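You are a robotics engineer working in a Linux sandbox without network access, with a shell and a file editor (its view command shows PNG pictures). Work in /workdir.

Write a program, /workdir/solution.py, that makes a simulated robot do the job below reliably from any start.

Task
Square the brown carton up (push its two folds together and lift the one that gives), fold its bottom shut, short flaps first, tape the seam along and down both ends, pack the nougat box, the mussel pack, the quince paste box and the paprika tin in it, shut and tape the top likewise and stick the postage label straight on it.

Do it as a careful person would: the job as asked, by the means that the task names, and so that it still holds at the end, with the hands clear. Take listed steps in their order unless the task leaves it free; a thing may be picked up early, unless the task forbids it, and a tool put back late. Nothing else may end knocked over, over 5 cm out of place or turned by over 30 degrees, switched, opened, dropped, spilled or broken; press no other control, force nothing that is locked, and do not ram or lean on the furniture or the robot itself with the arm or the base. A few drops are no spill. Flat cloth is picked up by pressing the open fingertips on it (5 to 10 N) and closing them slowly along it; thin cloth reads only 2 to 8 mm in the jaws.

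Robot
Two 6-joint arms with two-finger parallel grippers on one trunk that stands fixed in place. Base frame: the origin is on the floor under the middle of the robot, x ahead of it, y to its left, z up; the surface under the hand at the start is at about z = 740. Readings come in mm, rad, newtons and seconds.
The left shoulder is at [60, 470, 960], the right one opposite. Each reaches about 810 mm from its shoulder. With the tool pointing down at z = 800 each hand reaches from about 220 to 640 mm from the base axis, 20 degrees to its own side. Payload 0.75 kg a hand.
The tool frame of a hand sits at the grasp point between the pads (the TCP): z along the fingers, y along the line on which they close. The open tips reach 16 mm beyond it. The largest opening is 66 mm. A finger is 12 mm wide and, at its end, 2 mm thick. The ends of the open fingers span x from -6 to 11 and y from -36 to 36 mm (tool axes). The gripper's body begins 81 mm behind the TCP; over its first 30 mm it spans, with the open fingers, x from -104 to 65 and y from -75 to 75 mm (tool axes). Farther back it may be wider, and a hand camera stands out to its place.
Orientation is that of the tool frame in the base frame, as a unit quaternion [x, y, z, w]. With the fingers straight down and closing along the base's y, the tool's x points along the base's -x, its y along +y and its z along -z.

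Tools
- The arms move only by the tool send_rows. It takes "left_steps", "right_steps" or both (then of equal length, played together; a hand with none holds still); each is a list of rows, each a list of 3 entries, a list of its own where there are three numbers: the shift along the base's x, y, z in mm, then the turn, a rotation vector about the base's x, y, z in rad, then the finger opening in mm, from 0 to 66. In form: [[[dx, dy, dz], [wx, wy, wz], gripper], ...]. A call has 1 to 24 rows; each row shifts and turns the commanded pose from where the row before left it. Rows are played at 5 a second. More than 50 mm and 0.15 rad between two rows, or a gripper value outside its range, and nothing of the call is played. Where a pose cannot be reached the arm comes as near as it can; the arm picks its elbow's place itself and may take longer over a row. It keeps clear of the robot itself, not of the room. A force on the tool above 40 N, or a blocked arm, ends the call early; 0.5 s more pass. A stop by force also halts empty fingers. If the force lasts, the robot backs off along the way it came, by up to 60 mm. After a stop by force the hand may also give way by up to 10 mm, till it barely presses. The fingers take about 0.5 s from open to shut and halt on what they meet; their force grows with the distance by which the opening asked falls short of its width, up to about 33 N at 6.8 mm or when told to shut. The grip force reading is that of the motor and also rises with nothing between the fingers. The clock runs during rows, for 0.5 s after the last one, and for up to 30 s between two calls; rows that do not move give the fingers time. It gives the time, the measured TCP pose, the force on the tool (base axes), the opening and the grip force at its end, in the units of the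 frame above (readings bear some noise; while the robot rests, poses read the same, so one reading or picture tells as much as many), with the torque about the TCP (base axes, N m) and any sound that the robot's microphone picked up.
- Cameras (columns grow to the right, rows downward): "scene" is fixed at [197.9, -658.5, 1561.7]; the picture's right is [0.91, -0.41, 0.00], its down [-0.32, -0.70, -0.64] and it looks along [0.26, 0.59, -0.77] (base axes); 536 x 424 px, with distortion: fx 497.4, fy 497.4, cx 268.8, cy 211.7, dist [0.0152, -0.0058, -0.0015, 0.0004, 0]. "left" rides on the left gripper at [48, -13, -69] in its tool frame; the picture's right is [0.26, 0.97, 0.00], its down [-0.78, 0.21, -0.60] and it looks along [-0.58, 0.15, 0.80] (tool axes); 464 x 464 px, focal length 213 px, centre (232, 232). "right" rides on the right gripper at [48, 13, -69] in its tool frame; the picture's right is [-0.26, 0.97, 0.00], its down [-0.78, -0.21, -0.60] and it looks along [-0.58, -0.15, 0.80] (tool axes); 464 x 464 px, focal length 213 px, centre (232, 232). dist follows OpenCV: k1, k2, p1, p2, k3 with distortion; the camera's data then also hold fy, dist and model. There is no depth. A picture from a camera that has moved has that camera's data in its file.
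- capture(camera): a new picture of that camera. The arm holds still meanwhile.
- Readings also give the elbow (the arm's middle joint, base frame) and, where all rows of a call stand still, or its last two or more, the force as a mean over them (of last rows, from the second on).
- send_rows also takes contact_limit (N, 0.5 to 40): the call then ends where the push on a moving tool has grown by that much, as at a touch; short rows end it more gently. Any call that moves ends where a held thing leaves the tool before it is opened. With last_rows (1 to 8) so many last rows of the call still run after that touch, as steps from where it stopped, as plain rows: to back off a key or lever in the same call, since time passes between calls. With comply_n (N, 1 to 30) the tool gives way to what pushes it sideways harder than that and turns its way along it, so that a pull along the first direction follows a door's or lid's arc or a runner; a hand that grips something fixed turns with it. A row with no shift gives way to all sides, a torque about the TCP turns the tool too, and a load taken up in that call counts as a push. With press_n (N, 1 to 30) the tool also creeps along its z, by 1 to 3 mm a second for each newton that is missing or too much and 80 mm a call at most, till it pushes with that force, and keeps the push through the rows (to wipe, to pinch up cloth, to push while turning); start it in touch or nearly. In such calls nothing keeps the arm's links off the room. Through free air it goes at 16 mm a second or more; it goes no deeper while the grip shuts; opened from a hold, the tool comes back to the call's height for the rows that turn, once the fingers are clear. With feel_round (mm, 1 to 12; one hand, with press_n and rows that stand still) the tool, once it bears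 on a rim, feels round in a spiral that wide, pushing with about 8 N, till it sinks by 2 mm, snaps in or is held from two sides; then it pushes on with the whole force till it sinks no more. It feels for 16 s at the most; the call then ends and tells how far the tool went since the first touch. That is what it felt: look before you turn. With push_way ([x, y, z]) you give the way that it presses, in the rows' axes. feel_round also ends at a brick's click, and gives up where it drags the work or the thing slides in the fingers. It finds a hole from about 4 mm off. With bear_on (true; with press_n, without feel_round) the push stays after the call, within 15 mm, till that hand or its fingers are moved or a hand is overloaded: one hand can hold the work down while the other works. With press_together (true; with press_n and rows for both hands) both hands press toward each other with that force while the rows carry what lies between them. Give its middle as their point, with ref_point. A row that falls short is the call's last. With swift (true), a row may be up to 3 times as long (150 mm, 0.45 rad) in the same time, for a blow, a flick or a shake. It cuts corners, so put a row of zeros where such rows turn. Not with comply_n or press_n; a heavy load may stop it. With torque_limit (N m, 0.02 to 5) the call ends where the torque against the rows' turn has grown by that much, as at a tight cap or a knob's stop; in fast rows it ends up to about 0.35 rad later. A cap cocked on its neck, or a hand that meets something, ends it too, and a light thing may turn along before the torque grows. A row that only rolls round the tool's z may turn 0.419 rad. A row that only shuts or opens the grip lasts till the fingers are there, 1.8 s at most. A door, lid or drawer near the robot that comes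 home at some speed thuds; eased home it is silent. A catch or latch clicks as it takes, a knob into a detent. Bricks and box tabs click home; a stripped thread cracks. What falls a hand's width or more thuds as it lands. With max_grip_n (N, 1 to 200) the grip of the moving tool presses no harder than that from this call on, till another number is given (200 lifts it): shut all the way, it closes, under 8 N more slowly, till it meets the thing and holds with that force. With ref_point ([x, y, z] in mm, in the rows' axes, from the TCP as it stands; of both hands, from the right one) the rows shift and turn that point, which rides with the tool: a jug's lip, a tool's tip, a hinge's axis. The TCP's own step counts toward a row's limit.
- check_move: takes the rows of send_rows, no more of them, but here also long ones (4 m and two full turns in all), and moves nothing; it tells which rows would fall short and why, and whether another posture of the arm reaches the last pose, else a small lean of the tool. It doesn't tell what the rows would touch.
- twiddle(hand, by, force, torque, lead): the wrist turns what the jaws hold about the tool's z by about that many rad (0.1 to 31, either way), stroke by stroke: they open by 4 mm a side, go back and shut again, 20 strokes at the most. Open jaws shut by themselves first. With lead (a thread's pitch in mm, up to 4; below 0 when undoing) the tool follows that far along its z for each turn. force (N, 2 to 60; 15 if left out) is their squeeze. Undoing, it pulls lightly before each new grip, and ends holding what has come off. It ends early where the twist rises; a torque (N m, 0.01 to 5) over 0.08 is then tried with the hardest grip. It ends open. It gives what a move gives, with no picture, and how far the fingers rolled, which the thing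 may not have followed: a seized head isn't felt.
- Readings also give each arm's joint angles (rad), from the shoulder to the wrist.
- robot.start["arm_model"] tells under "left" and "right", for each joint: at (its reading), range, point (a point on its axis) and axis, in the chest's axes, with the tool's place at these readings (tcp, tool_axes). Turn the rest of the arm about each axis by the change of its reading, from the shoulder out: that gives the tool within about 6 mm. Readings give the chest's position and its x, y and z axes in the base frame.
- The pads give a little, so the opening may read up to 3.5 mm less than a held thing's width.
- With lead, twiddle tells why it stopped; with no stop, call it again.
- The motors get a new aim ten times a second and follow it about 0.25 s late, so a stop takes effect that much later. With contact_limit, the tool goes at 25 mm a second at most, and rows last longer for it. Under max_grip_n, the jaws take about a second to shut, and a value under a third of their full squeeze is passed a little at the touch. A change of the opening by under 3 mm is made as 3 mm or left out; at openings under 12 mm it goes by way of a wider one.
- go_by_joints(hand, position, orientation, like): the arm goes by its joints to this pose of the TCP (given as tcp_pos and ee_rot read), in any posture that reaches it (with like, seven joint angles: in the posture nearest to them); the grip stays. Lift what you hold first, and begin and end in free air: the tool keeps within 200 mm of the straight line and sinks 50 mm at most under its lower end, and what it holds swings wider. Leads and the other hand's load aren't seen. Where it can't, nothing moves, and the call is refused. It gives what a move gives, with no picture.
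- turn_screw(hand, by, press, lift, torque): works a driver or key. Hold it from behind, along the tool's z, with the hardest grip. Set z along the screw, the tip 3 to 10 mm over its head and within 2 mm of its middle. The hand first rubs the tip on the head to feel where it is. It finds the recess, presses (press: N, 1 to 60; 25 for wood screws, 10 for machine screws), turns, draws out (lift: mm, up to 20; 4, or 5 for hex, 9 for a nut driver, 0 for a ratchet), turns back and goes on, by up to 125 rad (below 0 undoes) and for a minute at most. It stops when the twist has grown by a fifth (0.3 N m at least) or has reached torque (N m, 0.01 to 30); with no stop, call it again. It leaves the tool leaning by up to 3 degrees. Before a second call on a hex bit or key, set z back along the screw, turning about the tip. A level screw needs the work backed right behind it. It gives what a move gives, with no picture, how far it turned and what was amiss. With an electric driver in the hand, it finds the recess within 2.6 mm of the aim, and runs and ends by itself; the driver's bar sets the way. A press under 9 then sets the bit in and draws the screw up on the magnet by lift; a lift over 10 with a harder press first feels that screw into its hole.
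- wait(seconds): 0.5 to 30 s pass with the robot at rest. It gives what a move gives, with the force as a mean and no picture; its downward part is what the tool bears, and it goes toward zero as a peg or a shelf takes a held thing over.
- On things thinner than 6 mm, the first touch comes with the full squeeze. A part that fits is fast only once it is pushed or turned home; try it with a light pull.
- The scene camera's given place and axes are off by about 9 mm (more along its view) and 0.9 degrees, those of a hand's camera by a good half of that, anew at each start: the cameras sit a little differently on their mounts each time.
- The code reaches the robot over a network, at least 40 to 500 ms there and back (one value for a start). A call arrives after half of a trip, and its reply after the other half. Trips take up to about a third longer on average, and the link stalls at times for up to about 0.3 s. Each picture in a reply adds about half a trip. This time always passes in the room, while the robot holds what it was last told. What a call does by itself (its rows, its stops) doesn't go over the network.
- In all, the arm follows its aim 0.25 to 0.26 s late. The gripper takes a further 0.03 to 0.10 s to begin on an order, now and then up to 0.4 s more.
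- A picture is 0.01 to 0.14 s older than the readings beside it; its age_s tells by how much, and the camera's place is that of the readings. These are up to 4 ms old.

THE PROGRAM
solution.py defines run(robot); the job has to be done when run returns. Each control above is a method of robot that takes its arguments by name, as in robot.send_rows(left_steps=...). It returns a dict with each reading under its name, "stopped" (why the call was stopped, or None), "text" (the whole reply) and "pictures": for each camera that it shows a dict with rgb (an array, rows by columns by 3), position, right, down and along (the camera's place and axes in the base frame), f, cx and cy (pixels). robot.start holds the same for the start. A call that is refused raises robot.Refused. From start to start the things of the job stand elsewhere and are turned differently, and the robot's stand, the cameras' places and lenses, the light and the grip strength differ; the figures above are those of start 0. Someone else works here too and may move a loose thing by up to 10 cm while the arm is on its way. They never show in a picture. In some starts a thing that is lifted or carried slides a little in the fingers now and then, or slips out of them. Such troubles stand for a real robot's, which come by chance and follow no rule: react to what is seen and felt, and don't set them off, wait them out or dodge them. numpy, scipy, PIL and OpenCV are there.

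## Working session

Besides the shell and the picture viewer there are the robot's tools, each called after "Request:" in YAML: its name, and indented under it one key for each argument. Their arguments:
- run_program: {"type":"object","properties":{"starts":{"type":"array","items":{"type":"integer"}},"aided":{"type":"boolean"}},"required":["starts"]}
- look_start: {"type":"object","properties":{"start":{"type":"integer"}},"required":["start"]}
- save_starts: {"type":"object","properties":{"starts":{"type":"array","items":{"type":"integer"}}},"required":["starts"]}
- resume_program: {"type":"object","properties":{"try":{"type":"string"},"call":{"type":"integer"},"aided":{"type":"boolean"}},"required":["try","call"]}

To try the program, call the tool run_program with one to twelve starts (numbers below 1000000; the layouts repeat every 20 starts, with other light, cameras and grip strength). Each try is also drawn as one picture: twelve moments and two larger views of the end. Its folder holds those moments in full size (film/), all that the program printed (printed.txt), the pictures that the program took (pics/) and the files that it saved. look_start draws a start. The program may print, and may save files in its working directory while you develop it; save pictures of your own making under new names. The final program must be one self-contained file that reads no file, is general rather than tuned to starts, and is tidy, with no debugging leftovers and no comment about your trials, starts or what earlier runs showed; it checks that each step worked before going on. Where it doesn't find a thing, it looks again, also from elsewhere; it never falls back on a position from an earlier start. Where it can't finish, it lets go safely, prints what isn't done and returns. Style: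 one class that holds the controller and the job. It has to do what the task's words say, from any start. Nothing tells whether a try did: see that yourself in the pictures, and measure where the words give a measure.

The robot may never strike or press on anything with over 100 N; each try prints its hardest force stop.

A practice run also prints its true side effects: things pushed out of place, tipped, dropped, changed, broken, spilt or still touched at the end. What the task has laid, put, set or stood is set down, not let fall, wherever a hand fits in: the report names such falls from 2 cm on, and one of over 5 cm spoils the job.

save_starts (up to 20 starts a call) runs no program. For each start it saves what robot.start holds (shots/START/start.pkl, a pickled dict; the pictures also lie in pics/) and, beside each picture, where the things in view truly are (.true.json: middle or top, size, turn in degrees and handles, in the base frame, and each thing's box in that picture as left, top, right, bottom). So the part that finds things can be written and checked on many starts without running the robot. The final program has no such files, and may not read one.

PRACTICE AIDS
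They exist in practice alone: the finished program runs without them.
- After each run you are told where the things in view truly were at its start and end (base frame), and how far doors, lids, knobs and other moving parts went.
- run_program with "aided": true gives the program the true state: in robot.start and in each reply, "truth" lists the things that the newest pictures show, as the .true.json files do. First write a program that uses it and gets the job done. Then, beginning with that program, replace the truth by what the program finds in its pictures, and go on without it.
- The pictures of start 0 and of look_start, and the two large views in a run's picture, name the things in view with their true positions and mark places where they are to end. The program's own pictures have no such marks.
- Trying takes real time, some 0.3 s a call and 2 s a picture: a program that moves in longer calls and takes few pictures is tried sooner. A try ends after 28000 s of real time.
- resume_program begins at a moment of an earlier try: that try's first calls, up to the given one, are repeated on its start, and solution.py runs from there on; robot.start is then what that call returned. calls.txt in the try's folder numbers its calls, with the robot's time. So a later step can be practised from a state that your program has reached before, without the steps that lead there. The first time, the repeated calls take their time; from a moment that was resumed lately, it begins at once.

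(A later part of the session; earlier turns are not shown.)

```bash
cd /workdir; cat src/60_shut.py
```

```text
    # ------------------------------------------------------------------ shutting and taping an end

    def plan_crease(self, carton, index):
        """One finger sweeps a short flap in; then both pinch it against its wall, so that it stays down."""
        end = upper_end(carton)
        upright, start = flap(carton, end, index, 0), min(carton.flaps[end, index], 50)
        axis = np.cross(upright.way, -upright.out)
        side, skew, late_skew, roll = grid([-15, 0, 15], [-20, 0, 20], [-30, -15, 0, 15, 30], [0, 180])
        path, gaps = [], []

        def add(point, tilt, gap, skew, flank=0):
            rot, normal = spin(axis, tilt) @ astride(upright, skew, roll), spin(axis, tilt) @ upright.out
            across = gap / 2 + 0.37 * flank + 2 * (flank > 0)
            path.append((point + np.outer(side, upright.along) + across * normal - (TIP[2] - flank) * rot[..., 2], rot))
            gaps.append(gap)

        for more, least, above, outside in ((0, -90, 45, 6), (0, -90, 10, 6), (10, 12, -8, 0), (20, 30, -8, 0),
                                            (22, 48, -6, 0), (24, 60, -4, 0)):
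            f = flap(carton, end, index, max(start + more, least))
            add(f.hinge + BOARD * f.out + FLAP * f.way + above * Z + outside * upright.out, 42, OPEN, skew, 22)
        for angle, tilt, part, spare in ((75, 28, 0, 30), (90, 10, 0.3, 30), (105, -8, 0.7, 30), (122, -20, 1, 12),
                                         (137, -25, 1, 3), (152 if end == BOTTOM else 148, -25, 1, 0)):
            f = flap(carton, end, index, angle)
            point = f.hinge + BOARD * f.out + (50 if angle < 100 else 46) * f.way
            gap = ((upright.hinge - point) @ upright.out + BOARD + spare) / np.cos(np.radians(tilt))
            add(point - 3 * Z * (angle < 110), tilt, min(OPEN, gap), skew + part * (late_skew - skew))
        for above, tilt in ((-5, -15), (25, -8), (85, -8)):
            add(upright.hinge - 40 * upright.out + above * Z, tilt, OPEN, late_skew)
        pos, rot = stacked(path)
        stroke = self.choose("right", pos, rot, (np.abs(skew) + np.abs(late_skew)) / 20 + np.abs(side) / 30, 14, -5,
                             opening=55, ignore=(f"carton flap {end}{index}",), touch=("carton wall",))
        return changed(stroke, gaps=gaps, opening=OPEN)

    def crease(self, index):
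        stroke, end = self.plan_crease(self.carton, index), upper_end(self.carton)
        self.set_about(stroke)
        self.trace([stroke], [1])
        self.settle("right")
        self.trace([stroke], range(2, 9), 8)
        self.believe(changed(folded(self.carton, end, {index: 88}), angle=88.0))
        for j in (9, 10, 11):
            self.knead(stroke, j, stroke.gaps[j])
        self.call("wait", seconds=4)
        self.trace([stroke], [12], 10, grips={"right": OPEN})
        self.trace([stroke], [13, 14])
        self.see_carton(loose=[end], shear=10 * (self.carton.flaps[BOTTOM, 4 - index] < 60))

    def plan_fold(self, carton):
        """Both hands lay the long flaps down together; the left one then goes on to hold them at the seam."""
        end, (top, ahead, left), strokes = upper_end(carton), lid(carton), []
        for hand, tilts, turns, best in (("left", [45, 52, 60, 68], [0, 15, 30], 60), ("right", [35, 45, 55], [-30, -15, 0], 45)):
            index, inward = long_sides(carton)[hand], heading(SIDE[hand] * left)
            rot, tilt, azimuth, _ = tool_options(tilts, inward + vec(*turns))
            start = min(carton.flaps[end, index], 60)
            pos = [on_flap(flap(carton, end, index, angle), 1, rot) - 4 * Z * (angle == 90)
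                   for angle in np.r_[start - 20, start - 20, np.linspace(start, 90, 10)]]
            pos[0] = pos[0] - 50 * rot[..., 2] + 20 * Z
            if hand == "left":
                pos.append(pos[-1] + 13 * Z)
                pos += [touching(top - 50 * ahead + aside * left + above * Z, Z, rot)
                        for aside, above in ((-18, 11), (-18, 0), (-18, 17), (52, 17), (52, 0), (80, 60))]
            else:
                pos.append(pos[-1] + 90 * Z - 40 * left)
            strokes.append(self.choose(hand, np.stack(pos, 1), rot[:, None], np.abs(tilt - best) / 10 + np.abs(azimuth - inward) / 40,
                                       12, 0, opening=0, ignore=(f"carton flap {end}",), touch=("carton wall",)))
        return strokes

    def fold_and_hold(self):
        """Shuts the long flaps and leaves the left hand bearing on them; gives that hand's stroke."""
        end, (left, right) = upper_end(self.carton), self.plan_fold(self.carton)
        self.set_about(right, left)
        self.trace([left, right], [1], 20)
        self.trace([left, right], range(2, 12), 10, pushes=dict.fromkeys(SIDE, -3 * Z))
        self.press({"right": -16 * Z})
        self.trace([left], [12, 13, 14], 10)
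        self.press({"left": -ANCHOR * Z, "right": np.zeros(3)})
        self.believe(changed(folded(self.carton, end, dict.fromkeys(range(4), 90)), angle=90.0))
        self.trace([right], [12])
        carton = self.see_carton(loose={end} - self.taped, hands=["right"])
        if carton.flaps[end, [FRONT, BACK]].min() < 72:
            raise RuntimeError("the long flaps did not shut")
        self.believe(folded(carton, end, dict.fromkeys(range(4), 90)))
        return left

    def plan_gun(self):
        place = self.things["gun"].place
        aside, veer, nod = grid(np.arange(-8, 9, 2), [-15, 0, 15], [-15, 0, 15])
        path = [(placed(GUN_GRIP, place) + vec(*off),
                 spin(Z, place[3] + aside + part * veer) @ spin(Y, part * nod) @ gun_hold())
                for off, part in (((-10, 0, 100), 1), ((-3, 0, 40), 0), ((0, 0, 0), 0), ((0, 0, 20), 0), ((0, 0, 120), 1))]
        return self.choose("right", *stacked(path), np.abs(aside) / 1.5 + (np.abs(veer) + np.abs(nod)) / 15, least=-35,
                           opening=60, touch=("gun", "board of gun"))

    def take_gun(self):
        self.grasp("gun", self.approach("gun", self.plan_gun), GUN_WIDTH, 200, gun_load())
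        self.point["right"] = (ROLLER - GUN_GRIP) @ gun_hold()

    def plan_tape(self, carton):
        marks = [(HALF_LONG + 40, 40, 0), (HALF_LONG + 30, -55, 0), (HALF_LONG + 12, 0, 0), (30, 12, 15), (-10, 12, 28),
                 (-40, 12, 42), (-70, 12, 52), (-HALF_LONG, 12, 61), (-HALF_LONG - 18, -38, 61), (-HALF_LONG - 12, -38, 48),
                 (-HALF_LONG - 35, -34, 40)]
        pos, rot = (np.array([column]) for column in zip(*(gun_pose(carton, *mark) for mark in marks)))
        load, self.load["right"] = self.load["right"], gun_load()
        try:
            return self.choose("right", pos, rot, least=-5, opening=GUN_WIDTH, ignore=("carton", "gun"))
        finally:
            self.load["right"] = load

    def roll_to(self, *marks, step=8.0, push=None):
        """Moves the gun's roller through marks along the seam, above the lid and of lean."""
        self.glide({"right": [gun_pose(self.carton, *mark) for mark in marks]}, step,
                   pushes=None if push is None else {"right": -push * Z})

    def start_tape(self):
        """Rolls the tape up the far wall and onto the lid. The arm and the grip give way, so the roller is led well within the wall."""
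        edge, (top, ahead, _), firm = HALF_LONG, lid(self.carton), 20 + self.firmer
        self.begin(self.plan_tape(self.carton), busy=("left",))
        self.roll_to((edge + 30, -49, 0), step=20)
        self.settle("right")
        self.heard = ""
        self.roll_to((edge + 14, -49, 0), (edge - firm, -41, 0), step=4)
        self.roll_to((edge - firm, 8, 0), (edge - firm, 16, 2))
        for above in (24, 30, 36, 42):
            self.roll_to((edge - 22, above, 4), step=4)
            if (self.tip("right") - top) @ ahead < edge - 15 and self.gap("right") < GUN_WIDTH + 0.7:
                break
        self.roll_to((edge - 27, above, 6))
        self.roll_to((edge - 28, 9, 8), step=4, push=6)
        if "rip" not in self.heard:
            self.roll_to((edge - 20, 60, 8), push=0)
            self.firmer = min(self.firmer + 4, 8)
            raise RuntimeError("the tape did not take")

    def run_tape(self, holding):
        """Rolls the tape on along the seam to the near edge.

        As the gun leans, it gives in the grip, and the hand sinks by as much as the roller lags.
        """
        self.roll_to((30, 9, 15), step=12)
        level = self.tip("right")[2]
        self.taped.add(upper_end(self.carton))
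        self.press({"left": np.zeros(3)}, 2)
        self.trace([holding], [15, 16, 17], 12)
        self.press({"left": -ANCHOR * Z}, 3)
        self.roll_to((-10, 9, 28), (-40, 9, 42), (18 - HALF_LONG, 9, 58), step=12, push=5)
        lag = 0.8 * np.clip(level - self.tip("right")[2], 0, 20)
        self.roll_to((6 - HALF_LONG - lag, 9, 61), step=5, push=3)
        self.end_tape(level)
        self.press({"left": np.zeros(3)}, 2)
        self.trace([holding], [18])

    def end_tape(self, level):
        """Rolls the tape down the near wall and cuts it; level is the roller's height on the lid.

        The gun droops by as much as it pries the jaws apart. The roller would catch on the near flap's
        crease, so it only dabs the tape on there and sets in again below.
        """
        edge, (top, ahead, _) = HALF_LONG, lid(self.carton)
        self.roll_to((-edge - 18, 22, 61), step=5, push=0)
        droop = 2 + 10 * np.clip(self.gap("right") - GUN_WIDTH, 0, 1.2)
        rim = np.clip(4 + level + droop - self.tip("right")[2], -4, 26)
        self.roll_to((-edge - 18, rim, 61), step=5)
        self.heard = ""
        for firm in (8, 13, 18, 23):
            self.roll_to((firm - edge, rim, 61), step=4)
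            if "rip" in self.heard or (self.tip("right") - top) @ ahead < firm - edge - 15:
                break
        self.roll_to((-edge - 15, rim, 61), (-edge - 15, rim - 10, 61), (firm + 2 - edge, rim - 10, 61), step=4)
        self.roll_to((firm + 2 - edge, rim - 38, 61), (firm + 4 - edge, rim - 38, 48), (-edge - 35, -30, 40))
        self.shift("right", vec(-10, 0, 110))

    def tape_cover(self):
        """The shares of the seam's halves and of the end walls' rims that show tape, as seen from both ends."""
        top, ahead, left = lid(self.carton)
        views = [self.peek("right", top + way * HALF_LONG * ahead, heading(way * ahead - 0.7 * left), 40, 200) for way in (1, -1)]
        return tape_shares(self.carton, upper_end(self.carton), views)

    def seal(self):
        holding = self.fold_and_hold()
        for tries_left in (2, 1, 0):
            try:
                self.take_gun()
                self.start_tape()
                break
            except RuntimeError:
                if not tries_left or not self.push["left"].any():
                    raise
                self.withdraw("right")
                if "right" in self.held:
                    self.put_back("right")
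        self.run_tape(holding)
        self.put_back("right")
        self.see_carton()
        if min(self.tape_cover(), default=1) < 0.7:
            self.firmer = min(self.firmer + 4, 8)
            raise RuntimeError("the tape does not reach down both ends")
        self.sealed.add(upper_end(self.carton))

    def shut(self, end):
        """Folds an end shut, short flaps first, and tapes it."""
        def begun():
            return self.carton.flaps[end, [FRONT, BACK]].max() > 25

        def whole_plan(carton):
            down = folded(changed(carton, angle=90.0), end, {LEFT: 88, RIGHT: 88})
            self.imagine(down)
            strokes = [self.plan_tape(down), *self.plan_fold(down)]
            if not begun():
                strokes += [self.plan_crease(folded(down, end, {index: 0}), index) for index in (RIGHT, LEFT)]
            shut = folded(down, end, dict.fromkeys(range(4), 90))
            if end == BOTTOM:
                return strokes + self.plan_turn(shut)
            return strokes + [Record(strain=min(self.strain(lambda k: [self.plan_label(k)], shut), 12) / 2)]

        self.bring(whole_plan, self.carry, (375, -165, -20))
        for _ in range(10):
            flaps = self.carton.flaps[end]
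            if self.strain(whole_plan, self.carton) == np.inf:
                self.bring(whole_plan, self.drag if flaps[[FRONT, BACK]].min() > 75 else self.carry, (375, -165, -20))
            elif not begun() and flaps[[RIGHT, LEFT]].min() < 78:
                self.attempt(self.crease, RIGHT if flaps[RIGHT] < 78 else LEFT)
            else:
                self.attempt(self.seal)
            if end in self.sealed:
                return
        raise RuntimeError("the end is not shut and taped")

    # ------------------------------------------------------------------ turning the carton over

    def plan_turn(self, carton):
        """The hands squeeze the long walls near the open end; the right one rolls the carton over about the left one's tip."""
        across = carton.rot[:, 2] * np.sign(carton.rot[1, 2])
        ahead, first = np.cross(across, Z), 0 if carton.rot[2, 1] < -0.7 else 90
        ways = [-1, 1] if first == 0 else [np.sign(np.cross(carton.rot[:, 1], Z) @ across)]
        pivot, rooms = carton.pos + 23 * carton.rot[:, 1], np.full(len(ways), np.inf)
        marks = [(pivot + 60 * Z, 30, first), (pivot, 12, first), (pivot, 0, first)]
        for angle in range(first, 181, 15):
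            swept = np.array([(carton_points(carton) - pivot) @ spin(across, way * (angle - first)).T for way in ways])
            height = max(16 - swept[..., 2].min(), np.interp(angle, (0, 90, 180), (120, 148, 120)))
            marks.append((vec(*pivot[:2], self.table + height), 0, angle))
            rooms = np.minimum(rooms, self.room_for(marks[-1][0] + swept))
        low = marks[-1][0] - 52 * Z
        marks += [(low, 0, 180), (low + 20 * Z, 14, 180), (low + 65 * Z, 40, 180)]
        rot, tilt, azimuth, roll = tool_options([45, 52, 60, 68], heading(-across) + vec(-15, 0, 15, 30),
                                                [0, 30, 60, 120, 150, 180, 210, 240, 300, 330])
        pos = np.stack([touching(centre + (HALF_WIDE + off) * across, across, rot) for centre, off, _ in marks], 1)
        cost = leaning_on("left", rot, across, 0) + np.abs(tilt - 55) / 12 + np.abs(azimuth - heading(-across)) / 30
        left = self.choose("left", pos, rot[:, None], cost, opening=0, ignore=("carton",))
        early, late, aside, k, roll = grid([15, 25, 35], [15, 25, 35], [-20, 0, 20], range(len(ways)), [0, 180])
        way, path, cost = np.array(ways)[k], [], np.where(rooms > 10, np.maximum(28 - rooms, 0) / 4, np.inf)[k]
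        for centre, off, angle in marks:
            tips = spin(across, way * angle) @ ahead
            dip = np.tan(np.radians((early if angle < 90 else late) * abs(np.cos(np.radians(angle)))))
            fingers = across - np.outer(dip, Z) + np.outer(np.tan(np.radians(aside * np.sin(np.radians(angle)))), ahead)
            rot = frame(fingers - tips * (fingers * tips).sum(-1, keepdims=True), y=tips) @ spin(Z, roll)
            path.append((touching(centre - (HALF_WIDE + off) * across, -across, rot, OPEN), rot))
        pos, rot = stacked(path)
        cost = cost + leaning_on("right", rot, -across, OPEN).max(-1) + (early + late + np.abs(aside)) / 20
        right = self.choose("right", pos, rot, cost, ignore=("carton",))
        return [left, changed(right, rolled=[set_on(turned(carton, spin(across, way[right.index] * (angle - first)), pivot), self.table)
                                             for angle in range(180, first, -90)])]

    def roll_over(self):
        start, strokes = self.carton, self.plan_turn(self.carton)
        across, last = start.rot[:, 2] * np.sign(start.rot[1, 2]), len(strokes[0].pos) - 1
        upright, *midway = strokes[1].rolled
        self.set_about(*strokes)
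        self.trace(strokes, [1])
        self.settle(*SIDE)
        self.trace(strokes, [2], 5)
        self.press({hand: 18 * SIDE[hand] * across for hand in SIDE})
        for stroke in strokes:
            stroke.pos += across * ((self.pose(stroke.hand)[0] - self.goal(stroke.hand)[0]) @ across)
        self.believe(upright)
        for j in range(3, last - 2):
            self.trace(strokes, [j], 12)
            if sum(SIDE[h] * (self.pose(h)[0] - self.goal(h)[0]) @ across for h in SIDE) > 22:
                self.press({hand: np.zeros(3) for hand in SIDE})
                self.glide({h: [(self.goal(h)[0] - 30 * SIDE[h] * across, self.goal(h)[1])] for h in SIDE})
                raise RuntimeError("the carton slid from the hands")
        self.lower(strokes[0].pos[last - 2, 2])
        self.press({hand: np.zeros(3) for hand in SIDE})
        self.trace(strokes, [last - 1, last])
        self.see_anyhow(start, *midway)

    def lower(self, lowest):
        """Lowers both hands until the table takes what they hold; fingers driven on down a wall would jam."""
        self.sink(SIDE, 8, pushes={hand: 0.7 * self.push[hand] for hand in SIDE})
        free = self.held_up()
        while self.goal("left")[0][2] > lowest and (self.held_up() - free).min() < 3 and (self.held_up() - free).max() < 7:
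            free = np.minimum(free, self.held_up())
            self.sink(SIDE, 4)

    def turn_over(self):
        for _ in range(5):
            if self.carton.rot[2, 1] > 0.9:
                return
            self.bring(self.plan_turn, self.drag, (375, -165, -10), slack=8)
            self.attempt(self.roll_over)
        raise RuntimeError("the carton does not stand on its bottom")
```

```bash
cd /workdir; cat src/70_pack.py src/80_label.py; cat dev.py; cat stub_dev.py; cat lg.sh
```

```text
    # ------------------------------------------------------------------ packing

    def plan_spread(self, carton):
        """Each hand bends a long flap outward, so that a hand fits in."""
        strokes = []
        for hand, index in long_sides(carton).items():
            inward, start = SIDE[hand] * lid(carton)[2], np.clip(carton.flaps[TOP, index], -30, 25)
            rot, tilt, _, roll = tool_options([15, 22, 30, 38, 46], heading(inward) + np.arange(-75, 76, 15))
            across = np.degrees(np.arctan2(rot[..., 2] @ inward, -rot[:, 2, 2]))
            pos = [on_flap(flap(carton, TOP, index, angle), -1, rot)
                   for angle in np.r_[start + 15, start + 15, np.linspace(start, -95, 7)]]
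            pos = [pos[0] + 50 * Z, *pos[1:], pos[-1] + 60 * Z - 15 * inward, pos[-1] + 110 * Z]
            cost = np.where(across < 39, (tilt + across) / 20 + 2 * (roll == 0), np.inf)
            strokes.append(self.choose(hand, np.stack(pos, 1), rot[:, None], cost, 12, 0, opening=0,
                                       ignore=(f"carton flap {TOP}{index}",), beside=strokes and strokes[0]))
        return strokes

    def spread(self):
        strokes = self.plan_spread(self.carton)
        self.set_about(*strokes)
        self.trace(strokes, [1], 20)
        self.trace(strokes, range(2, 9), 10)
        self.call("wait", seconds=3)
        self.believe(folded(self.carton, TOP, {FRONT: -52, BACK: -52}))
        self.trace(strokes, [9, 10], 15)
        self.see_carton(loose=[TOP])

    def size_of(self, name):
        return 2 * self.things[name].shape.boxes[0].half

    def plan_move(self, hand, name, place, grips, there=None, turning=None, heights=()):
        """Takes a thing at its place by one of some grips, and sets it down there, turned so, from some heights."""
        path = [(there + (turning @ grips.held_pos[..., None])[..., 0] + height, turning @ grips.held_rot) for height in heights]
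        if place is not None:
            path = [(placed(grips.pos, place) + z * Z, spin(Z, place[3]) @ grips.rot) for z in (85, 25, 0, 15, 70)] + path
        width = self.size_of(name)[1]
        stroke = self.choose(hand, *stacked(path), grips.cost, 12, -4, leap=[4] * (len(path) > 5),
                             opening=min(width + 10, OPEN), touch=(name, "table", "board", f"carton flap {BOTTOM}"))
        return changed(stroke, grip=picked(grips, stroke.index), opening=min(width + 22, OPEN))

    def plan_pack(self, carton, name, hand, place=None):
        """Things at the ends go in leaning about their inner lower edge, to keep the hand off the short flaps."""
        (_, ahead, left), size, way = lid(carton), self.size_of(name), np.sign(SLOTS[name][0])
        grips = box_grips(size, [-16, -8, 0, 8, 16], [-16, -8, 0, 8, 16])
        i, lean, yaw = grid(np.arange(len(grips.pos)), [12, 16, 20, 24] if way else [0], [0, 180])
        leaning, half = spin(left, -way * lean), way * size[1] / 2 * ahead
        return self.plan_move(hand, name, place, changed(picked(grips, i), cost=grips.cost[i] + lean / 8),
                              self.slot(carton, name)[:3] - half + leaning @ half,
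                              leaning @ spin(Z, heading(left) + yaw),
                              [z * Z - way * inward * ahead for z, inward in ((195, 8), (110, 8), (30, 4), (0, 0))])

    def plan_relay(self, hand, name, spot=None):
        """Takes a thing however it can be reached, to set it down at a spot."""
        size, place = self.size_of(name), self.things[name].place
        grips = box_grips(size, np.arange(-48, 49, 12), vec(-0.2, 0, 0.2) * size[0], np.arange(-20, 21, 10), [-16, 0, 16])
        if spot is None:
            return self.plan_move(hand, name, place, grips)
        i, yaw = grid(np.arange(len(grips.pos)), [0, 180])
        return self.plan_move(hand, name, place, picked(grips, i), spot[:3], spin(Z, spot[3] + yaw), np.outer([70, 35, 12, -3], Z))

    def slot(self, carton, name):
        """The place for a thing in the carton: its own, or where that is too small for it, on top of what is there."""
        (_, ahead, left), size = lid(carton), self.size_of(name)
        along, aside = SLOTS[name]
        aside = np.sign(aside) * min(abs(aside), (WIDTH - size[0]) / 2 - 4)
        place = vec(*(carton.pos + along * ahead + aside * left)[:2], self.table + 2 * BOARD, heading(left))
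        footprint = placed(plane(*np.outer(size[:2], np.linspace(-0.46, 0.46, 7)), 10).reshape(-1, 3), place)
        for b in self.inside.values():
            if box_distance(b, (footprint - carton.pos) @ carton.rot).min() < 0 and not along:
                return vec(*(carton.pos + np.clip(carton.rot @ b.centre @ left, -30, 30) * left)[:2],
                           place[2] + 2 * b.half[2], place[3])
        return place

    def meeting_spots(self):
        """Spots of the table where the left hand could leave a thing for the right one, and how bad each is."""
        points = plane(np.arange(max(self.table_edge + 45, 240), 560, 15), np.arange(-260, 260, 15), self.table).reshape(-1, 3)
        bad = sum(np.maximum(norm((points - shoulder(hand))[:, :2]) - reach, 0) / 15
                  for hand, reach in (("left", 610), ("right", 560)))
        for height, wanted in ((20, 80), (70, 80), (110, 110), (150, 110)):
            room = [box_distance(b, points + height * Z) for name, b in self.world.items()
                    if not name.startswith(("table", "board"))]
            bad = bad + np.maximum(wanted - np.min(room, 0), 0) / 15
        rim = np.abs(self.on_board(points))
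        return points, bad + np.maximum(35 - rim, 0) / 3

    def on_board(self, points):
        """How far points lie within the rim of the goods' board, seen from above."""
        board = self.world["board of goods"]
        return -box_distance(changed(board, half=board.half + 1000 * Z), points)

    def best_spot(self, name, points, bad, strain):
        """The place of least strain where a thing lies flat and free at one of the less bad points, or None."""
        edges = self.things[name].shape.edges[:, :3]
        i, yaw = grid(np.argsort(bad)[:200], np.arange(0, 180, 15))
        places = np.column_stack([points[i], yaw])
        within = self.on_board(placed(edges, places))
        places[:, 2] += TRAY * (within.min(-1) > 0)
        good = ((within.min(-1) > 0) | (within.max(-1) < -8)) & (self.room_for(placed(edges, places) + 20 * Z) > 17)
        found = []
        for count, place in enumerate(places[good][np.argsort((bad[i] + 2 * self.rng.random(len(i)))[good])][:200]):
            if count > 25 and found:
                break
            with suppress(RuntimeError):
                found.append((strain(place), count, place))
        return min(found)[2] if found else None

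    def meeting_spot(self, hand, name):
        """The place where a hand best leaves a thing for the right one to pack, or None."""
        return self.best_spot(name, *self.meeting_spots(), lambda place: (
            self.plan_pack(self.carton, name, "right", place).strain + self.plan_relay(hand, name, place).strain))

    def parking_spot(self, hand, name, due):
        """A place on the board where a thing is well away from the one that is due, or None."""
        points = self.meeting_spots()[0]
        points = points[self.on_board(points) > 20]
        return self.best_spot(name, points, -norm(points - self.things[due].place[:3]) / 20,
                              lambda place: self.plan_relay(hand, name, place).strain)

    def move_good(self, name, plan, place):
        stroke, size = self.approach(name, plan), self.size_of(name)
        hand, grip = stroke.hand, stroke.grip
        self.grasp(name, stroke, size[1], 15, fill(box((size[2] / 2 * Z - grip.held_pos) @ grip.held_rot, size, grip.held_rot.T), 12))
        self.travel(hand, stroke.q[5], pace=0.8)
        for j, step in ((6, 20), (7, 12)):
            self.trace([stroke], [j], step)
            self.settle(hand)
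        self.trace([stroke], [8], 6)
        self.let_go(hand, min(size[1] + 10, OPEN))
        self.note(name, self.things[name].shape, place)
        self.trace([stroke], [7, 6, 5], 15)
        if self.spot(name, [self.snapshot(hand)]) is None:
            self.find_again(name)

    def easiest(self, plan):
        """The stroke of the hand that can best carry out a plan, or None."""
        strokes = []
        for hand in SIDE:
            with suppress(RuntimeError):
                strokes.append(plan(hand))
        return min(strokes, key=lambda stroke: stroke.strain, default=None)

    def relay(self, name, find_spot):
        """Moves a thing to a spot outside the carton; tells whether there was a way to."""
        taking = self.easiest(lambda hand: self.plan_relay(hand, name))
        spot = find_spot(taking.hand, name) if taking else None
        if spot is not None:
            self.move_good(name, lambda: self.plan_relay(taking.hand, name, spot), spot)
        return spot is not None

    def pack_next(self):
        """Takes a thing to the carton, or to where the hand that reaches into the carton can take it.

        The things for the carton's ends go in first; one that is not yet due is moved only to make way.
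        """
        waiting = [name for name in GOODS if name not in self.inside]
        due = [name for name in waiting if SLOTS[name][0]] or waiting[:1]
        for name in due:
            def plan(hand):
                return self.plan_pack(self.carton, name, hand, self.things[name].place)

            packing = self.easiest(plan)
            if (not packing or (packing.strain > 12 and name not in self.passed)) and self.relay(name, self.meeting_spot):
                self.passed.add(name)
                return
            if packing:
                self.move_good(name, lambda: plan(packing.hand), self.slot(self.carton, name))
                self.see_carton(loose=[TOP], hands=[packing.hand])
                return
        others = set(waiting) - self.parked - {due[0]}
        for name in sorted(others, key=lambda other: norm(self.things[other].place[:2] - self.things[due[0]].place[:2])):
            if self.relay(name, lambda hand, name: self.parking_spot(hand, name, due[0])):
                self.parked.add(name)
                return
        raise RuntimeError(f"no hand can take the {due[0]}")

    def pack(self):
        def whole_plan(carton):
            strokes = [self.plan_pack(carton, name, "right") for name in list(GOODS)[:2]]
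            return strokes + [Record(strain=2 * self.meeting_spots()[1].min())]

        for _ in range(3):
            if self.carton.flaps[TOP, [FRONT, BACK]].max() > -30:
                self.bring(self.plan_spread, self.carry, (380, -150, -20))
                self.attempt(self.spread)
        if not self.inside:
            self.bring(whole_plan, self.carry, (380, -280, -10), (35, 70, 15))
        for _ in range(24):
            self.attempt(self.pack_next)
            for name in GOODS:
                if name not in self.inside and self.within(self.things[name].place):
                    b, carton = self.world.pop(name), self.carton
                    self.inside[name] = box((b.centre - carton.pos) @ carton.rot, 2 * b.half, carton.rot.T @ b.rot)
            self.imagine(self.carton)
            if len(self.inside) == len(GOODS):
                return
        raise RuntimeError("not all things are in the carton")
    # ------------------------------------------------------------------ labelling

    def plan_label(self, carton):
        """Pinches a corner of the label's free end and lays it lengthwise on a long flap, hanging end first."""
        (top, ahead, left), place = lid(carton), self.things["label"].place
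        azimuth, roll, yaw, along, steeper = grid([-75, -65, -55, -45, 45, 55, 65, 75], [0, 180], [0, 180],
                                                  [-32, -16, 0, 16, 32], [0, 7, 14])
        taking, laying = (frame(tilted(65 - part * steeper, azimuth), y=Z) @ spin(Z, roll) for part in (0, 1))
        side, back = np.outer(-np.sign(azimuth), Y), -unit(taking[..., 2] * [1, 1, 0])
        corner = (13 - LABEL[0] / 2) * X + (LABEL[1] / 2 - 15) * side
        path = [(placed(corner - taking @ TIP + off, place), spin(Z, place[3]) @ taking) for off in
                (60 * back + 35 * Z, 32 * back, 0, 10 * Z - 15 * X, 130 * Z - 30 * X)]
        turning = spin(Z, heading(ahead) + yaw)
        middle = top + (turning @ (31 * side + np.outer(along, X))[..., None])[..., 0]
        offs = [z * Z - inward * unit(corner) for z, inward in ((120, 16), (85, 16), (65, 16), (45, 10), (25, 4), (10, 1), (0, 0))]
        path += [(middle + 3 * Z + (turning @ (corner - laying @ TIP + off)[..., None])[..., 0], turning @ laying)
                 for off in offs + [35 * back + 2 * Z, 65 * back + 60 * Z]]
        cost = (75 - np.abs(azimuth)) / 10 + np.abs(along) / 12 + steeper / 4
        stroke = self.easiest(lambda hand: self.choose(hand, *stacked(path), cost, 8, -5, leap=[4], opening=20,
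                                                       ignore=("label",), touch=("carton",)))
        if not stroke:
            raise RuntimeError("no hand can take the label to the carton")
        return changed(stroke, opening=26, place=vec(*middle[stroke.index], heading(ahead) + yaw[stroke.index]))

    def lay_label(self):
        stroke = self.approach("label", lambda: self.plan_label(self.carton))
        self.check_carton([self.snapshot(camera) for camera in CAMERAS])
        hand, (place, rot) = stroke.hand, (self.things["label"].place, stroke.rot[2])
        hanging = box((place[:3] - 35 * Z - stroke.pos[2]) @ rot, (90, LABEL[1], 70), rot.T @ spin(Z, place[3]))
        self.grasp("label", stroke, 0, 200, fill(hanging, 20))
        self.travel(hand, stroke.q[5], pace=0.4)
        self.settle(hand)
        self.trace([stroke], range(6, 12), 6)
        self.let_go(hand, 12)
        self.trace([stroke], [12], 5)
        self.trace([stroke], [13])
        self.things["label"] = Record(shape=label_shape("card"), place=stroke.place)
        self.see_carton()
        self.find_again("label")

    def plan_dab(self):
        """A fingertip presses the label down spot by spot, from its middle outward."""
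        place = self.things["label"].place
        marks = [(x, y, z) for x in (0, 24, 48, -24, -48) for y in (0, -28, 28) for z in (12, 0)]
        points = placed(np.array([(0, 0, 70)] + marks + [(0, 0, 70)], float), place)
        rot, tilt, _, _ = tool_options([10, 25, 40], place[3] + vec(-90, 90))
        pos = np.stack([touching(point, Z, rot) for point in points], 1)
        return self.choose("right", pos, rot[:, None], tilt / 20, opening=0, touch=("carton", "label"))

    def dab(self):
        stroke = self.plan_dab()
        self.begin(stroke)
        for j in range(1, len(stroke.pos) - 1, 2):
            self.trace([stroke], [j])
            self.trace([stroke], [j + 1], 6, pushes={"right": -4 * Z})
            self.trace([stroke], [j], pushes={"right": np.zeros(3)})
        self.trace([stroke], [-1])
        self.see_carton()
        self.find_again("label")

    def labelled(self):
        off = np.abs((self.things["label"].place[:3] - self.carton.pos) @ self.carton.rot[:, ::2])
        return (off < (HALF_LONG, HALF_WIDE)).all()

    def stick_label(self):
        for _ in range(4):
            if not self.labelled():
                self.bring(lambda carton: [self.plan_label(carton)], self.drag, (370, -130, -10), (35, 60, 15), 5)
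                self.attempt(self.lay_label)
        if not self.labelled():
            raise RuntimeError("the label is not on the carton")
        self.attempt(self.dab)
        if abs(wrap(self.things["label"].place[3] - heading(lid(self.carton)[1]), 180)) > 8:
            raise RuntimeError("the label sits askew")
import sys, glob, pickle, time, traceback, os, copy
sys.path.insert(0,'/workdir')
import build
_src=build.source(); _core='/workdir/v/core_%x.py'%(__import__('zlib').crc32(_src.encode()))
if not os.path.exists(_core): open(_core,'w').write(_src)
exec(compile(_src,_core,'exec'))
np.set_printoptions(suppress=True,precision=2,linewidth=200)
_log=None
def say(*a):
    global _log
    if _log is None: _log=open('log.txt','w')
    print(*a,file=_log,flush=True)
I=lambda v:' '.join('%.0f'%x for x in np.ravel(v))
def carton_truth(truth,old=None):
    T={t['name'].replace('brown carton ',''):t for t in truth}
    ths=[T[n]['now'] if n[0] in 'lr' else 180-T[n]['now'] for n in T if n.endswith(' wall')]
    if not ths and old is None: return None
    th=ths[0] if ths else old.angle; e=vec(np.cos(np.radians(th)),0,np.sin(np.radians(th))); m=vec(e[2],0,-e[0])
    C={'front':-72.5*e-1.85*Z,'back':72.5*e+1.85*Z,'left':-105*X-1.85*m,'right':105*X+1.85*m}
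    P,Q=[],[]
    for n,t in T.items():
        w=n.split()
        if n=='brown carton': P.append(C['front']);Q.append(t['centre'])
        elif n.endswith(' wall'): P.append(C[w[0]]);Q.append(t['centre'])
        elif n.endswith(' flap'): P.append(C[w[0]]+Y*(48.5 if w[0] in('front','back') else 45)*(1 if w[1]=='top' else -1));Q.append(t['pivot'])
    P,Q=np.array(P),np.array(Q,float)
    if len(P)<3: return None
    R=Rotation.align_vectors(Q-Q.mean(0),P-P.mean(0))[0].as_matrix(); c=Q.mean(0)-R@P.mean(0)
    F=np.zeros((2,4)) if old is None else old.flaps.copy(); seen=np.zeros((2,4),bool)
    for n,t in T.items():
        if n.endswith(' flap'): ij=int(n.split()[1]=='top'),'frbl'.index(n[0]); F[ij]=t['now']; seen[ij]=True
    return Record(pos=c,rot=R,angle=th,flaps=F,seen=seen,res=np.abs(P@R.T+c-Q).max())
TN={'label':'postage label','gun':'red tape gun'}
def kstr(k): return 'c %s yaw %.1f up %s th %.0f fl %s | %s'%(I(k.pos),heading(k.rot[:,0]),I(k.rot[2]*100),k.angle,I(k.flaps[0]),I(k.flaps[1]))
def slim(v): return changed(v,tone=None,edges=None,clear=np.packbits(v.clear>0.5))
def fat(v,white):
    v=changed(v,clear=np.unpackbits(v.clear)[:v.rgb.shape[0]*v.rgb.shape[1]].reshape(v.rgb.shape[:2]).astype('f')); v.tone=(tones(v.rgb)-white[v.camera][0])*white[v.camera][1]; v.edges=edge_fields(v); return v
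class Dev(Packer):
    verbose=False; depth=0
    def __init__(s,robot):
        s.n=0; s.truth={}; s.fresh=[]; s.T=np.eye(3),np.zeros(3); s.done=[]; s.k=None; s.npic=0
        Packer.__init__(s,robot); st=robot.start
        if st['t']>0:
            for f in sorted(glob.glob('/workdir/runs/*/ck_%.2f.pkl'%st['t']))[::-1]:
                d=pickle.load(open(f,'rb'))
                if all(np.allclose(d['now'][h+'_tcp_pos'],st[h+'_tcp_pos'],atol=.5) for h in SIDE):
                    d.pop('now'); s.__dict__.update(d); s.sealed=set(s.sealed); s.taped|=s.sealed; s.fix(); say('loaded',f); break
            else: print('NO CHECKPOINT'); raise SystemExit
    def fix(s):
        s.passed=set(s.passed)
        if isinstance(s.inside,list):
            k=s.carton; s.inside={n:box((s.world['carton with '+n].centre-k.pos)@k.rot,2*s.world['carton with '+n].half,k.rot.T@s.world['carton with '+n].rot) for n in s.inside}
    def ck(s,name=''):
        s.call('wait',seconds=.5)
        d={k:v for k,v in s.__dict__.items() if k not in('robot','troubles','verbose','depth','until')}
        pickle.dump(d,open('ck_%.2f.pkl'%s.now['t'],'wb')); say('CK',name,'call',s.n,'t %.0f'%s.now['t'])
    def call(s,name,**kw):
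        try: r=Packer.call(s,name,**kw)
        except s.robot.Refused as e: say('  REFUSED',name,e); raise
        s.n+=1
        if name=='capture':
            s.fresh=[t for t in s.fresh if t['t']>s.now['t']-25]+[dict(t,t=s.now['t']) for t in r.get('truth',[])]
            for t in r.get('truth',[]): s.truth[t['name']]=t
        if r.get('stopped'): say('  [%d] STOPPED'%s.n,r['stopped'][:140])
        for k in r:
            if 'out of reach' in k or ('heard' in k and str(r[k]).replace('rip','').strip(', ')): say('  [%d] !'%s.n,k[:30],r[k])
        return r
    def rep(s,*hs,tag=''):
        out=[]
        for h in hs:
            p,R=s.pose(h); pc,Rc=s.goal(h)
            out.append(f"{h[0]} {I(p)} e {I(p-pc)} F {I(s.now[h+'_force'])}"+(f" gap {s.gap(h)}" if s.grip[h]<66 else ''))
        say(f"    [{s.n}]",tag,' | '.join(out),str(s.now.get('heard','')))
    def follow(s,paths,*a,**k):
        Packer.follow(s,paths,*a,**k)
        if s.verbose and sys._getframe(1).f_code.co_name not in('pass_through','settle'): s.rep(*paths,tag=where())
    def mine(s,p): return s.T[0]@vec(*p)+s.T[1]
    def true_carton(s):
        last=max([t['t'] for t in s.fresh]+[0]); k=carton_truth([t for t in s.fresh if t['t']>=last-12],s.k)
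        if k is None: return None
        s.k=k; return changed(k,pos=s.mine(k.pos),rot=s.T[0]@k.rot)
    def state(s,tag=''):
        s.call('capture',camera='scene'); k=s.true_carton(); say('    ',tag,'true',k and kstr(k)); return k
    def centre(s,n):
        t=s.things[n]; return t.place[:3]+(t.shape.boxes[0].centre if n in GOODS else 0)
    def align(s):
        ns=[n for n in s.things if TN.get(n,n) in s.truth]; k=carton_truth(list(s.truth.values()))
        if not ns: return
        P=np.array([s.truth[TN.get(n,n)]['centre'] for n in ns]+[k.pos]); Q=np.array([s.centre(n) for n in ns]+[s.carton.pos])
        R=Rotation.align_vectors((Q-Q.mean(0))*[1,1,0],(P-P.mean(0))*[1,1,0])[0].as_matrix(); t=Q.mean(0)-R@P.mean(0); t[2]=s.table-TABLE; s.T=R,t
        say('frame: yaw %.1f shift at centre'%heading(R[:,0]),I(s.mine((400,-150,740))-(400,-150,740)),'res',[I(r) for r in P@R.T+t-Q],'edge %.0f'%s.table_edge,[n for n in('leaflet','basin') if n not in s.world])
    def map_table(s,views):
        Packer.map_table(s,views); s.align(); say('offsets',[np.degrees(s.offset[h]) for h in SIDE],kstr(s.carton))
    def match_carton(s,guesses,views,**f):
        t0=time.process_time(); k=Packer.match_carton(s,guesses,views,**f); t=s.true_carton()
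        pickle.dump(dict(guesses=guesses,views=[slim(v) for v in views],f=f,white=s.white,true=t,fit=k,table=s.table,world=s.world),open('fit_%04d.pkl'%s.n,'wb'))
        say('   [%d] fit %.2f'%(s.n,k.score),kstr(k),'(%s, %.0f s)'%(''.join(v.camera[0] for v in views),time.process_time()-t0))
        if t: say('         true   ',kstr(t),' err',I(k.pos-t.pos),'%.1f'%wrap(heading(k.rot[:,0])-heading(t.rot[:,0]),360))
        return k
    def place_flat(s,fit):
        Packer.place_flat(s,fit); t=s.true_carton(); say('   flat e %.2f c %.2f'%(fit.edge,fit.colour),kstr(s.carton),'| true',t and kstr(t))
    def spot(s,n,views,*a):
        old=s.things[n]; r=Packer.spot(s,n,views,*a); t=s.truth.get(TN.get(n,n)); f=refine(s.things[n].shape,s.things[n].place,views,first=3)
        pickle.dump(dict(name=n,thing=old,views=[slim(v) for v in views],white=s.white,true=t and dict(t,mine=s.mine(t['centre'])),table=s.table,world=s.world),open('spot_%04d.pkl'%s.n,'wb'))
        say('   [%d] spot'%s.n,n,'moved',r and '%.1f'%r,'e %.2f c %.2f'%(f.edge,f.colour),I(s.things[n].place),*(['err',I(s.centre(n)-s.mine(t['centre'])),'%.1f'%wrap(s.things[n].place[3]-t['yaw']-heading(s.T[0][:,0]),90),'tilt',t['tilt']] if t else [])); return r
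    def move_good(s,n,plan,place): say('   move',n,I(s.things[n].place),'->',I(place)); return Packer.move_good(s,n,plan,place)
    def tape_cover(s):
        r=Packer.tape_cover(s); say('   tape cover',np.array(r)); return r
    def best_place(s,plan,usual,spread):
        t0=time.process_time(); pl,l=Packer.best_place(s,plan,usual,spread); k=put_at(s.carton,*pl)
        say('  place',I(k.pos[:2]),'%.0f'%wrap(heading(k.rot[:,0]),180),'strain %.1f'%l,'now',I(s.carton.pos[:2]),'%.0f'%wrap(heading(s.carton.rot[:,0]),180),'strain %.1f'%s.strain(plan,s.carton),'(%.0f s)'%(time.process_time()-t0)); return pl,l
    def attempt(s,step,*a):
        name=step.__name__+' '+' '.join(str(x) if not isinstance(x,Record) else I(x.pos[:2]) for x in a)
        s.ck(name)
        if getattr(s,'until',None) and s.until(s,name): raise SystemExit
        def logged(*a):
            try: step(*a)
            except s.troubles as e: s.fails=getattr(s,'fails',0)+1; say('  FAILED',name,':',e,'@',' < '.join('%s:%d'%(f.name,f.lineno) for f in traceback.extract_tb(e.__traceback__)[::-1][:5] if 'core' in f.filename)); raise
        logged.__name__=step.__name__
        return Packer.attempt(s,logged,*a)
    def steps(s):
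        def wrapped(n,f):
            def g():
                say('==',n,'t %.0f'%s.now['t'])
                try: f()
                except s.troubles as e: say('GAVE UP',e,'@',' < '.join('%s:%d'%(f.name,f.lineno) for f in traceback.extract_tb(e.__traceback__)[::-1][:6] if 'core' in f.filename)); raise
                s.done.append(n)
            return g
        return {n:wrapped(n,f) for n,f in Packer.steps(s).items() if n not in s.done}
def where():
    f=sys._getframe(1)
    while f and f.f_code.co_name in('follow','glide','trace','shift','press','set_grip','roll_to','where'): f=f.f_back
    return '%s:%d'%(f.f_code.co_name,f.f_lineno)
def why(d,h,q,opening=None,touch=(),ignore=()):
    c,r,soft=d.balls(h,q,opening); out=[]
    for n,b in d.world.items():
        if n.startswith(tuple(ignore)): continue
        f=soft if n.startswith(tuple(touch)) else 0; D=box_distance(b,c[...,f:,:])-r[f:]; j,m=np.unravel_index(D.argmin(),D.shape)
        p,R=forward(h,q[j]); out.append((D.min(),n,j,I((c[j,m+f]-p)@R)))
    return '; '.join('%s %.0f @%d (%s)'%(n,x,j,l) for x,n,j,l in sorted(out)[:2])
def go(robot,until=None,verbose=True,**kw):
    d=Dev(robot); d.until=until; d.verbose=verbose; d.__dict__.update(kw)
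    try: d.work()
    except SystemExit: pass
    except Exception: say(traceback.format_exc()); print(traceback.format_exc()[-300:])
    say('end t %.0f calls %d'%(d.now['t'],d.n)); return d
def choose_dev(s,hand,pos,rot,cost=0.0,want=20.0,least=3.0,leap=(),opening=OPEN,touch=(),ignore=(),beside=None):
    st=[];f=sys._getframe(1)
    while f and len(st)<8: st.append(f.f_code.co_name); f=f.f_back
    talk=getattr(s,'talk',True) and not set(st)&{'strain','way_to_stand','reach_toward','best_spot','peek','easiest'} and st[3:4]!=['pack_good'] or getattr(s,'talk',0)==2
    try: b=Packer.choose(s,hand,pos,rot,cost,want,least,leap,opening,touch,ignore,beside)
    except RuntimeError:
        if talk:
            try: b=Packer.choose(s,hand,pos,rot,cost,want,-200,leap,opening,touch,ignore); say('   no option',hand,sys._getframe(1).f_code.co_name,why(s,hand,b.q,opening,touch,ignore))
            except RuntimeError:
                P,R=np.broadcast_arrays(np.asarray(pos,float)[...,None],rot); q=np.concatenate([inverse(hand,P[...,0],R,f) for f in(0,1)]); r=q-s.offset[hand]
                say('   no option',hand,sys._getframe(1).f_code.co_name,'of',len(q),'reach',(q[...,2]>ELBOW_BEND+.43).sum(0),'limits',((np.minimum(r-LOW,HIGH-r).min(-1)>.05)&(np.abs(r[...,4])>.2)&(q[...,2]>ELBOW_BEND+.43)).sum(0))
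        raise
    if talk and s.clearance(hand,b.q,opening,touch,ignore+('arm',)).min()<min(want,10)-5: say('   tight',hand,sys._getframe(1).f_code.co_name,why(s,hand,b.q,opening,touch,ignore))
    return b
Dev.choose=choose_dev
def roll_dev(d,*marks,**k):
    if not getattr(d,'probing',True) or not hasattr(d.robot,'capture'): return Packer.roll_to(d,*marks,**k)
    v=d.verbose; d.verbose=False; n=len(d.heard)
    try: Packer.roll_to(d,*marks,**k)
    finally: d.verbose=v
    top,ahead,left=lid(d.carton); F=np.column_stack([ahead,left,Z]); h=''.join(w[0] for w in d.heard[n:].replace('rip','rip ').replace('snap','snap ').replace(',','').split()).upper()
    line='%-12s enc %s gap %.1f'%(I(marks[-1]),I((d.tip('right')-top)@F),d.gap('right'))
    if marks[-1][2]>55 or marks[-1][1]<-35 or marks[-1][0]==30:
        t={x['name']:x for x in d.call('capture',camera='scene').get('truth',[])}.get('red tape gun')
        if t and d.k:
            top2,a2,l2=lid(changed(d.k,pos=d.mine(d.k.pos),rot=d.T[0]@d.k.rot)); F2=np.column_stack([a2,l2,Z]); c=(d.mine(t['centre'])-top2)@F2; w=unit(c-(d.mine(t['handles'][0])-top2)@F2)
            side=unit(np.cross(w,-Y)); side=side*np.sign(np.cross(w,side)@-Y); x=np.cos(.185)*w-np.sin(.185)*side; y=np.sin(.185)*w+np.cos(.185)*side
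            line+=' | true %s lean %.0f tilt %s G %.0f'%(I(c+141.5*x-50.5*y),np.degrees(np.arctan2(x[0],-x[2])),t['tilt'],d.now['right_grasp_force'])
    say('    [%d] roll'%d.n,line,h)
Dev.roll_to=roll_dev
exec(open('/workdir/dev.py').read())
def run(robot): go(robot,probing=False,until=lambda s,n:getattr(s,'fails',0)>=5 or s.now['t']>2400)
#!/bin/bash
# compact log: lg.sh RUN [v]  (v: with motion lines)
R=$(ls -d /workdir/runs/$1* | head -1)
if [ "$2" = v ]; then cat $R/log.txt; else grep -v '^    \[' $R/log.txt; fi | sed -e 's/up [-0-9]* [-0-9]* [-0-9]* //' -e 's/^ *true  *c [-0-9]* [-0-9]* [-0-9]* yaw [-0-9.]* /   T /' | awk '/^   T /{printf " ##%s\n",$0;p=0;next}{if(p)printf "\n";printf "%s",$0;p=1}END{print ""}' | cut -c1-${W:-230}
```

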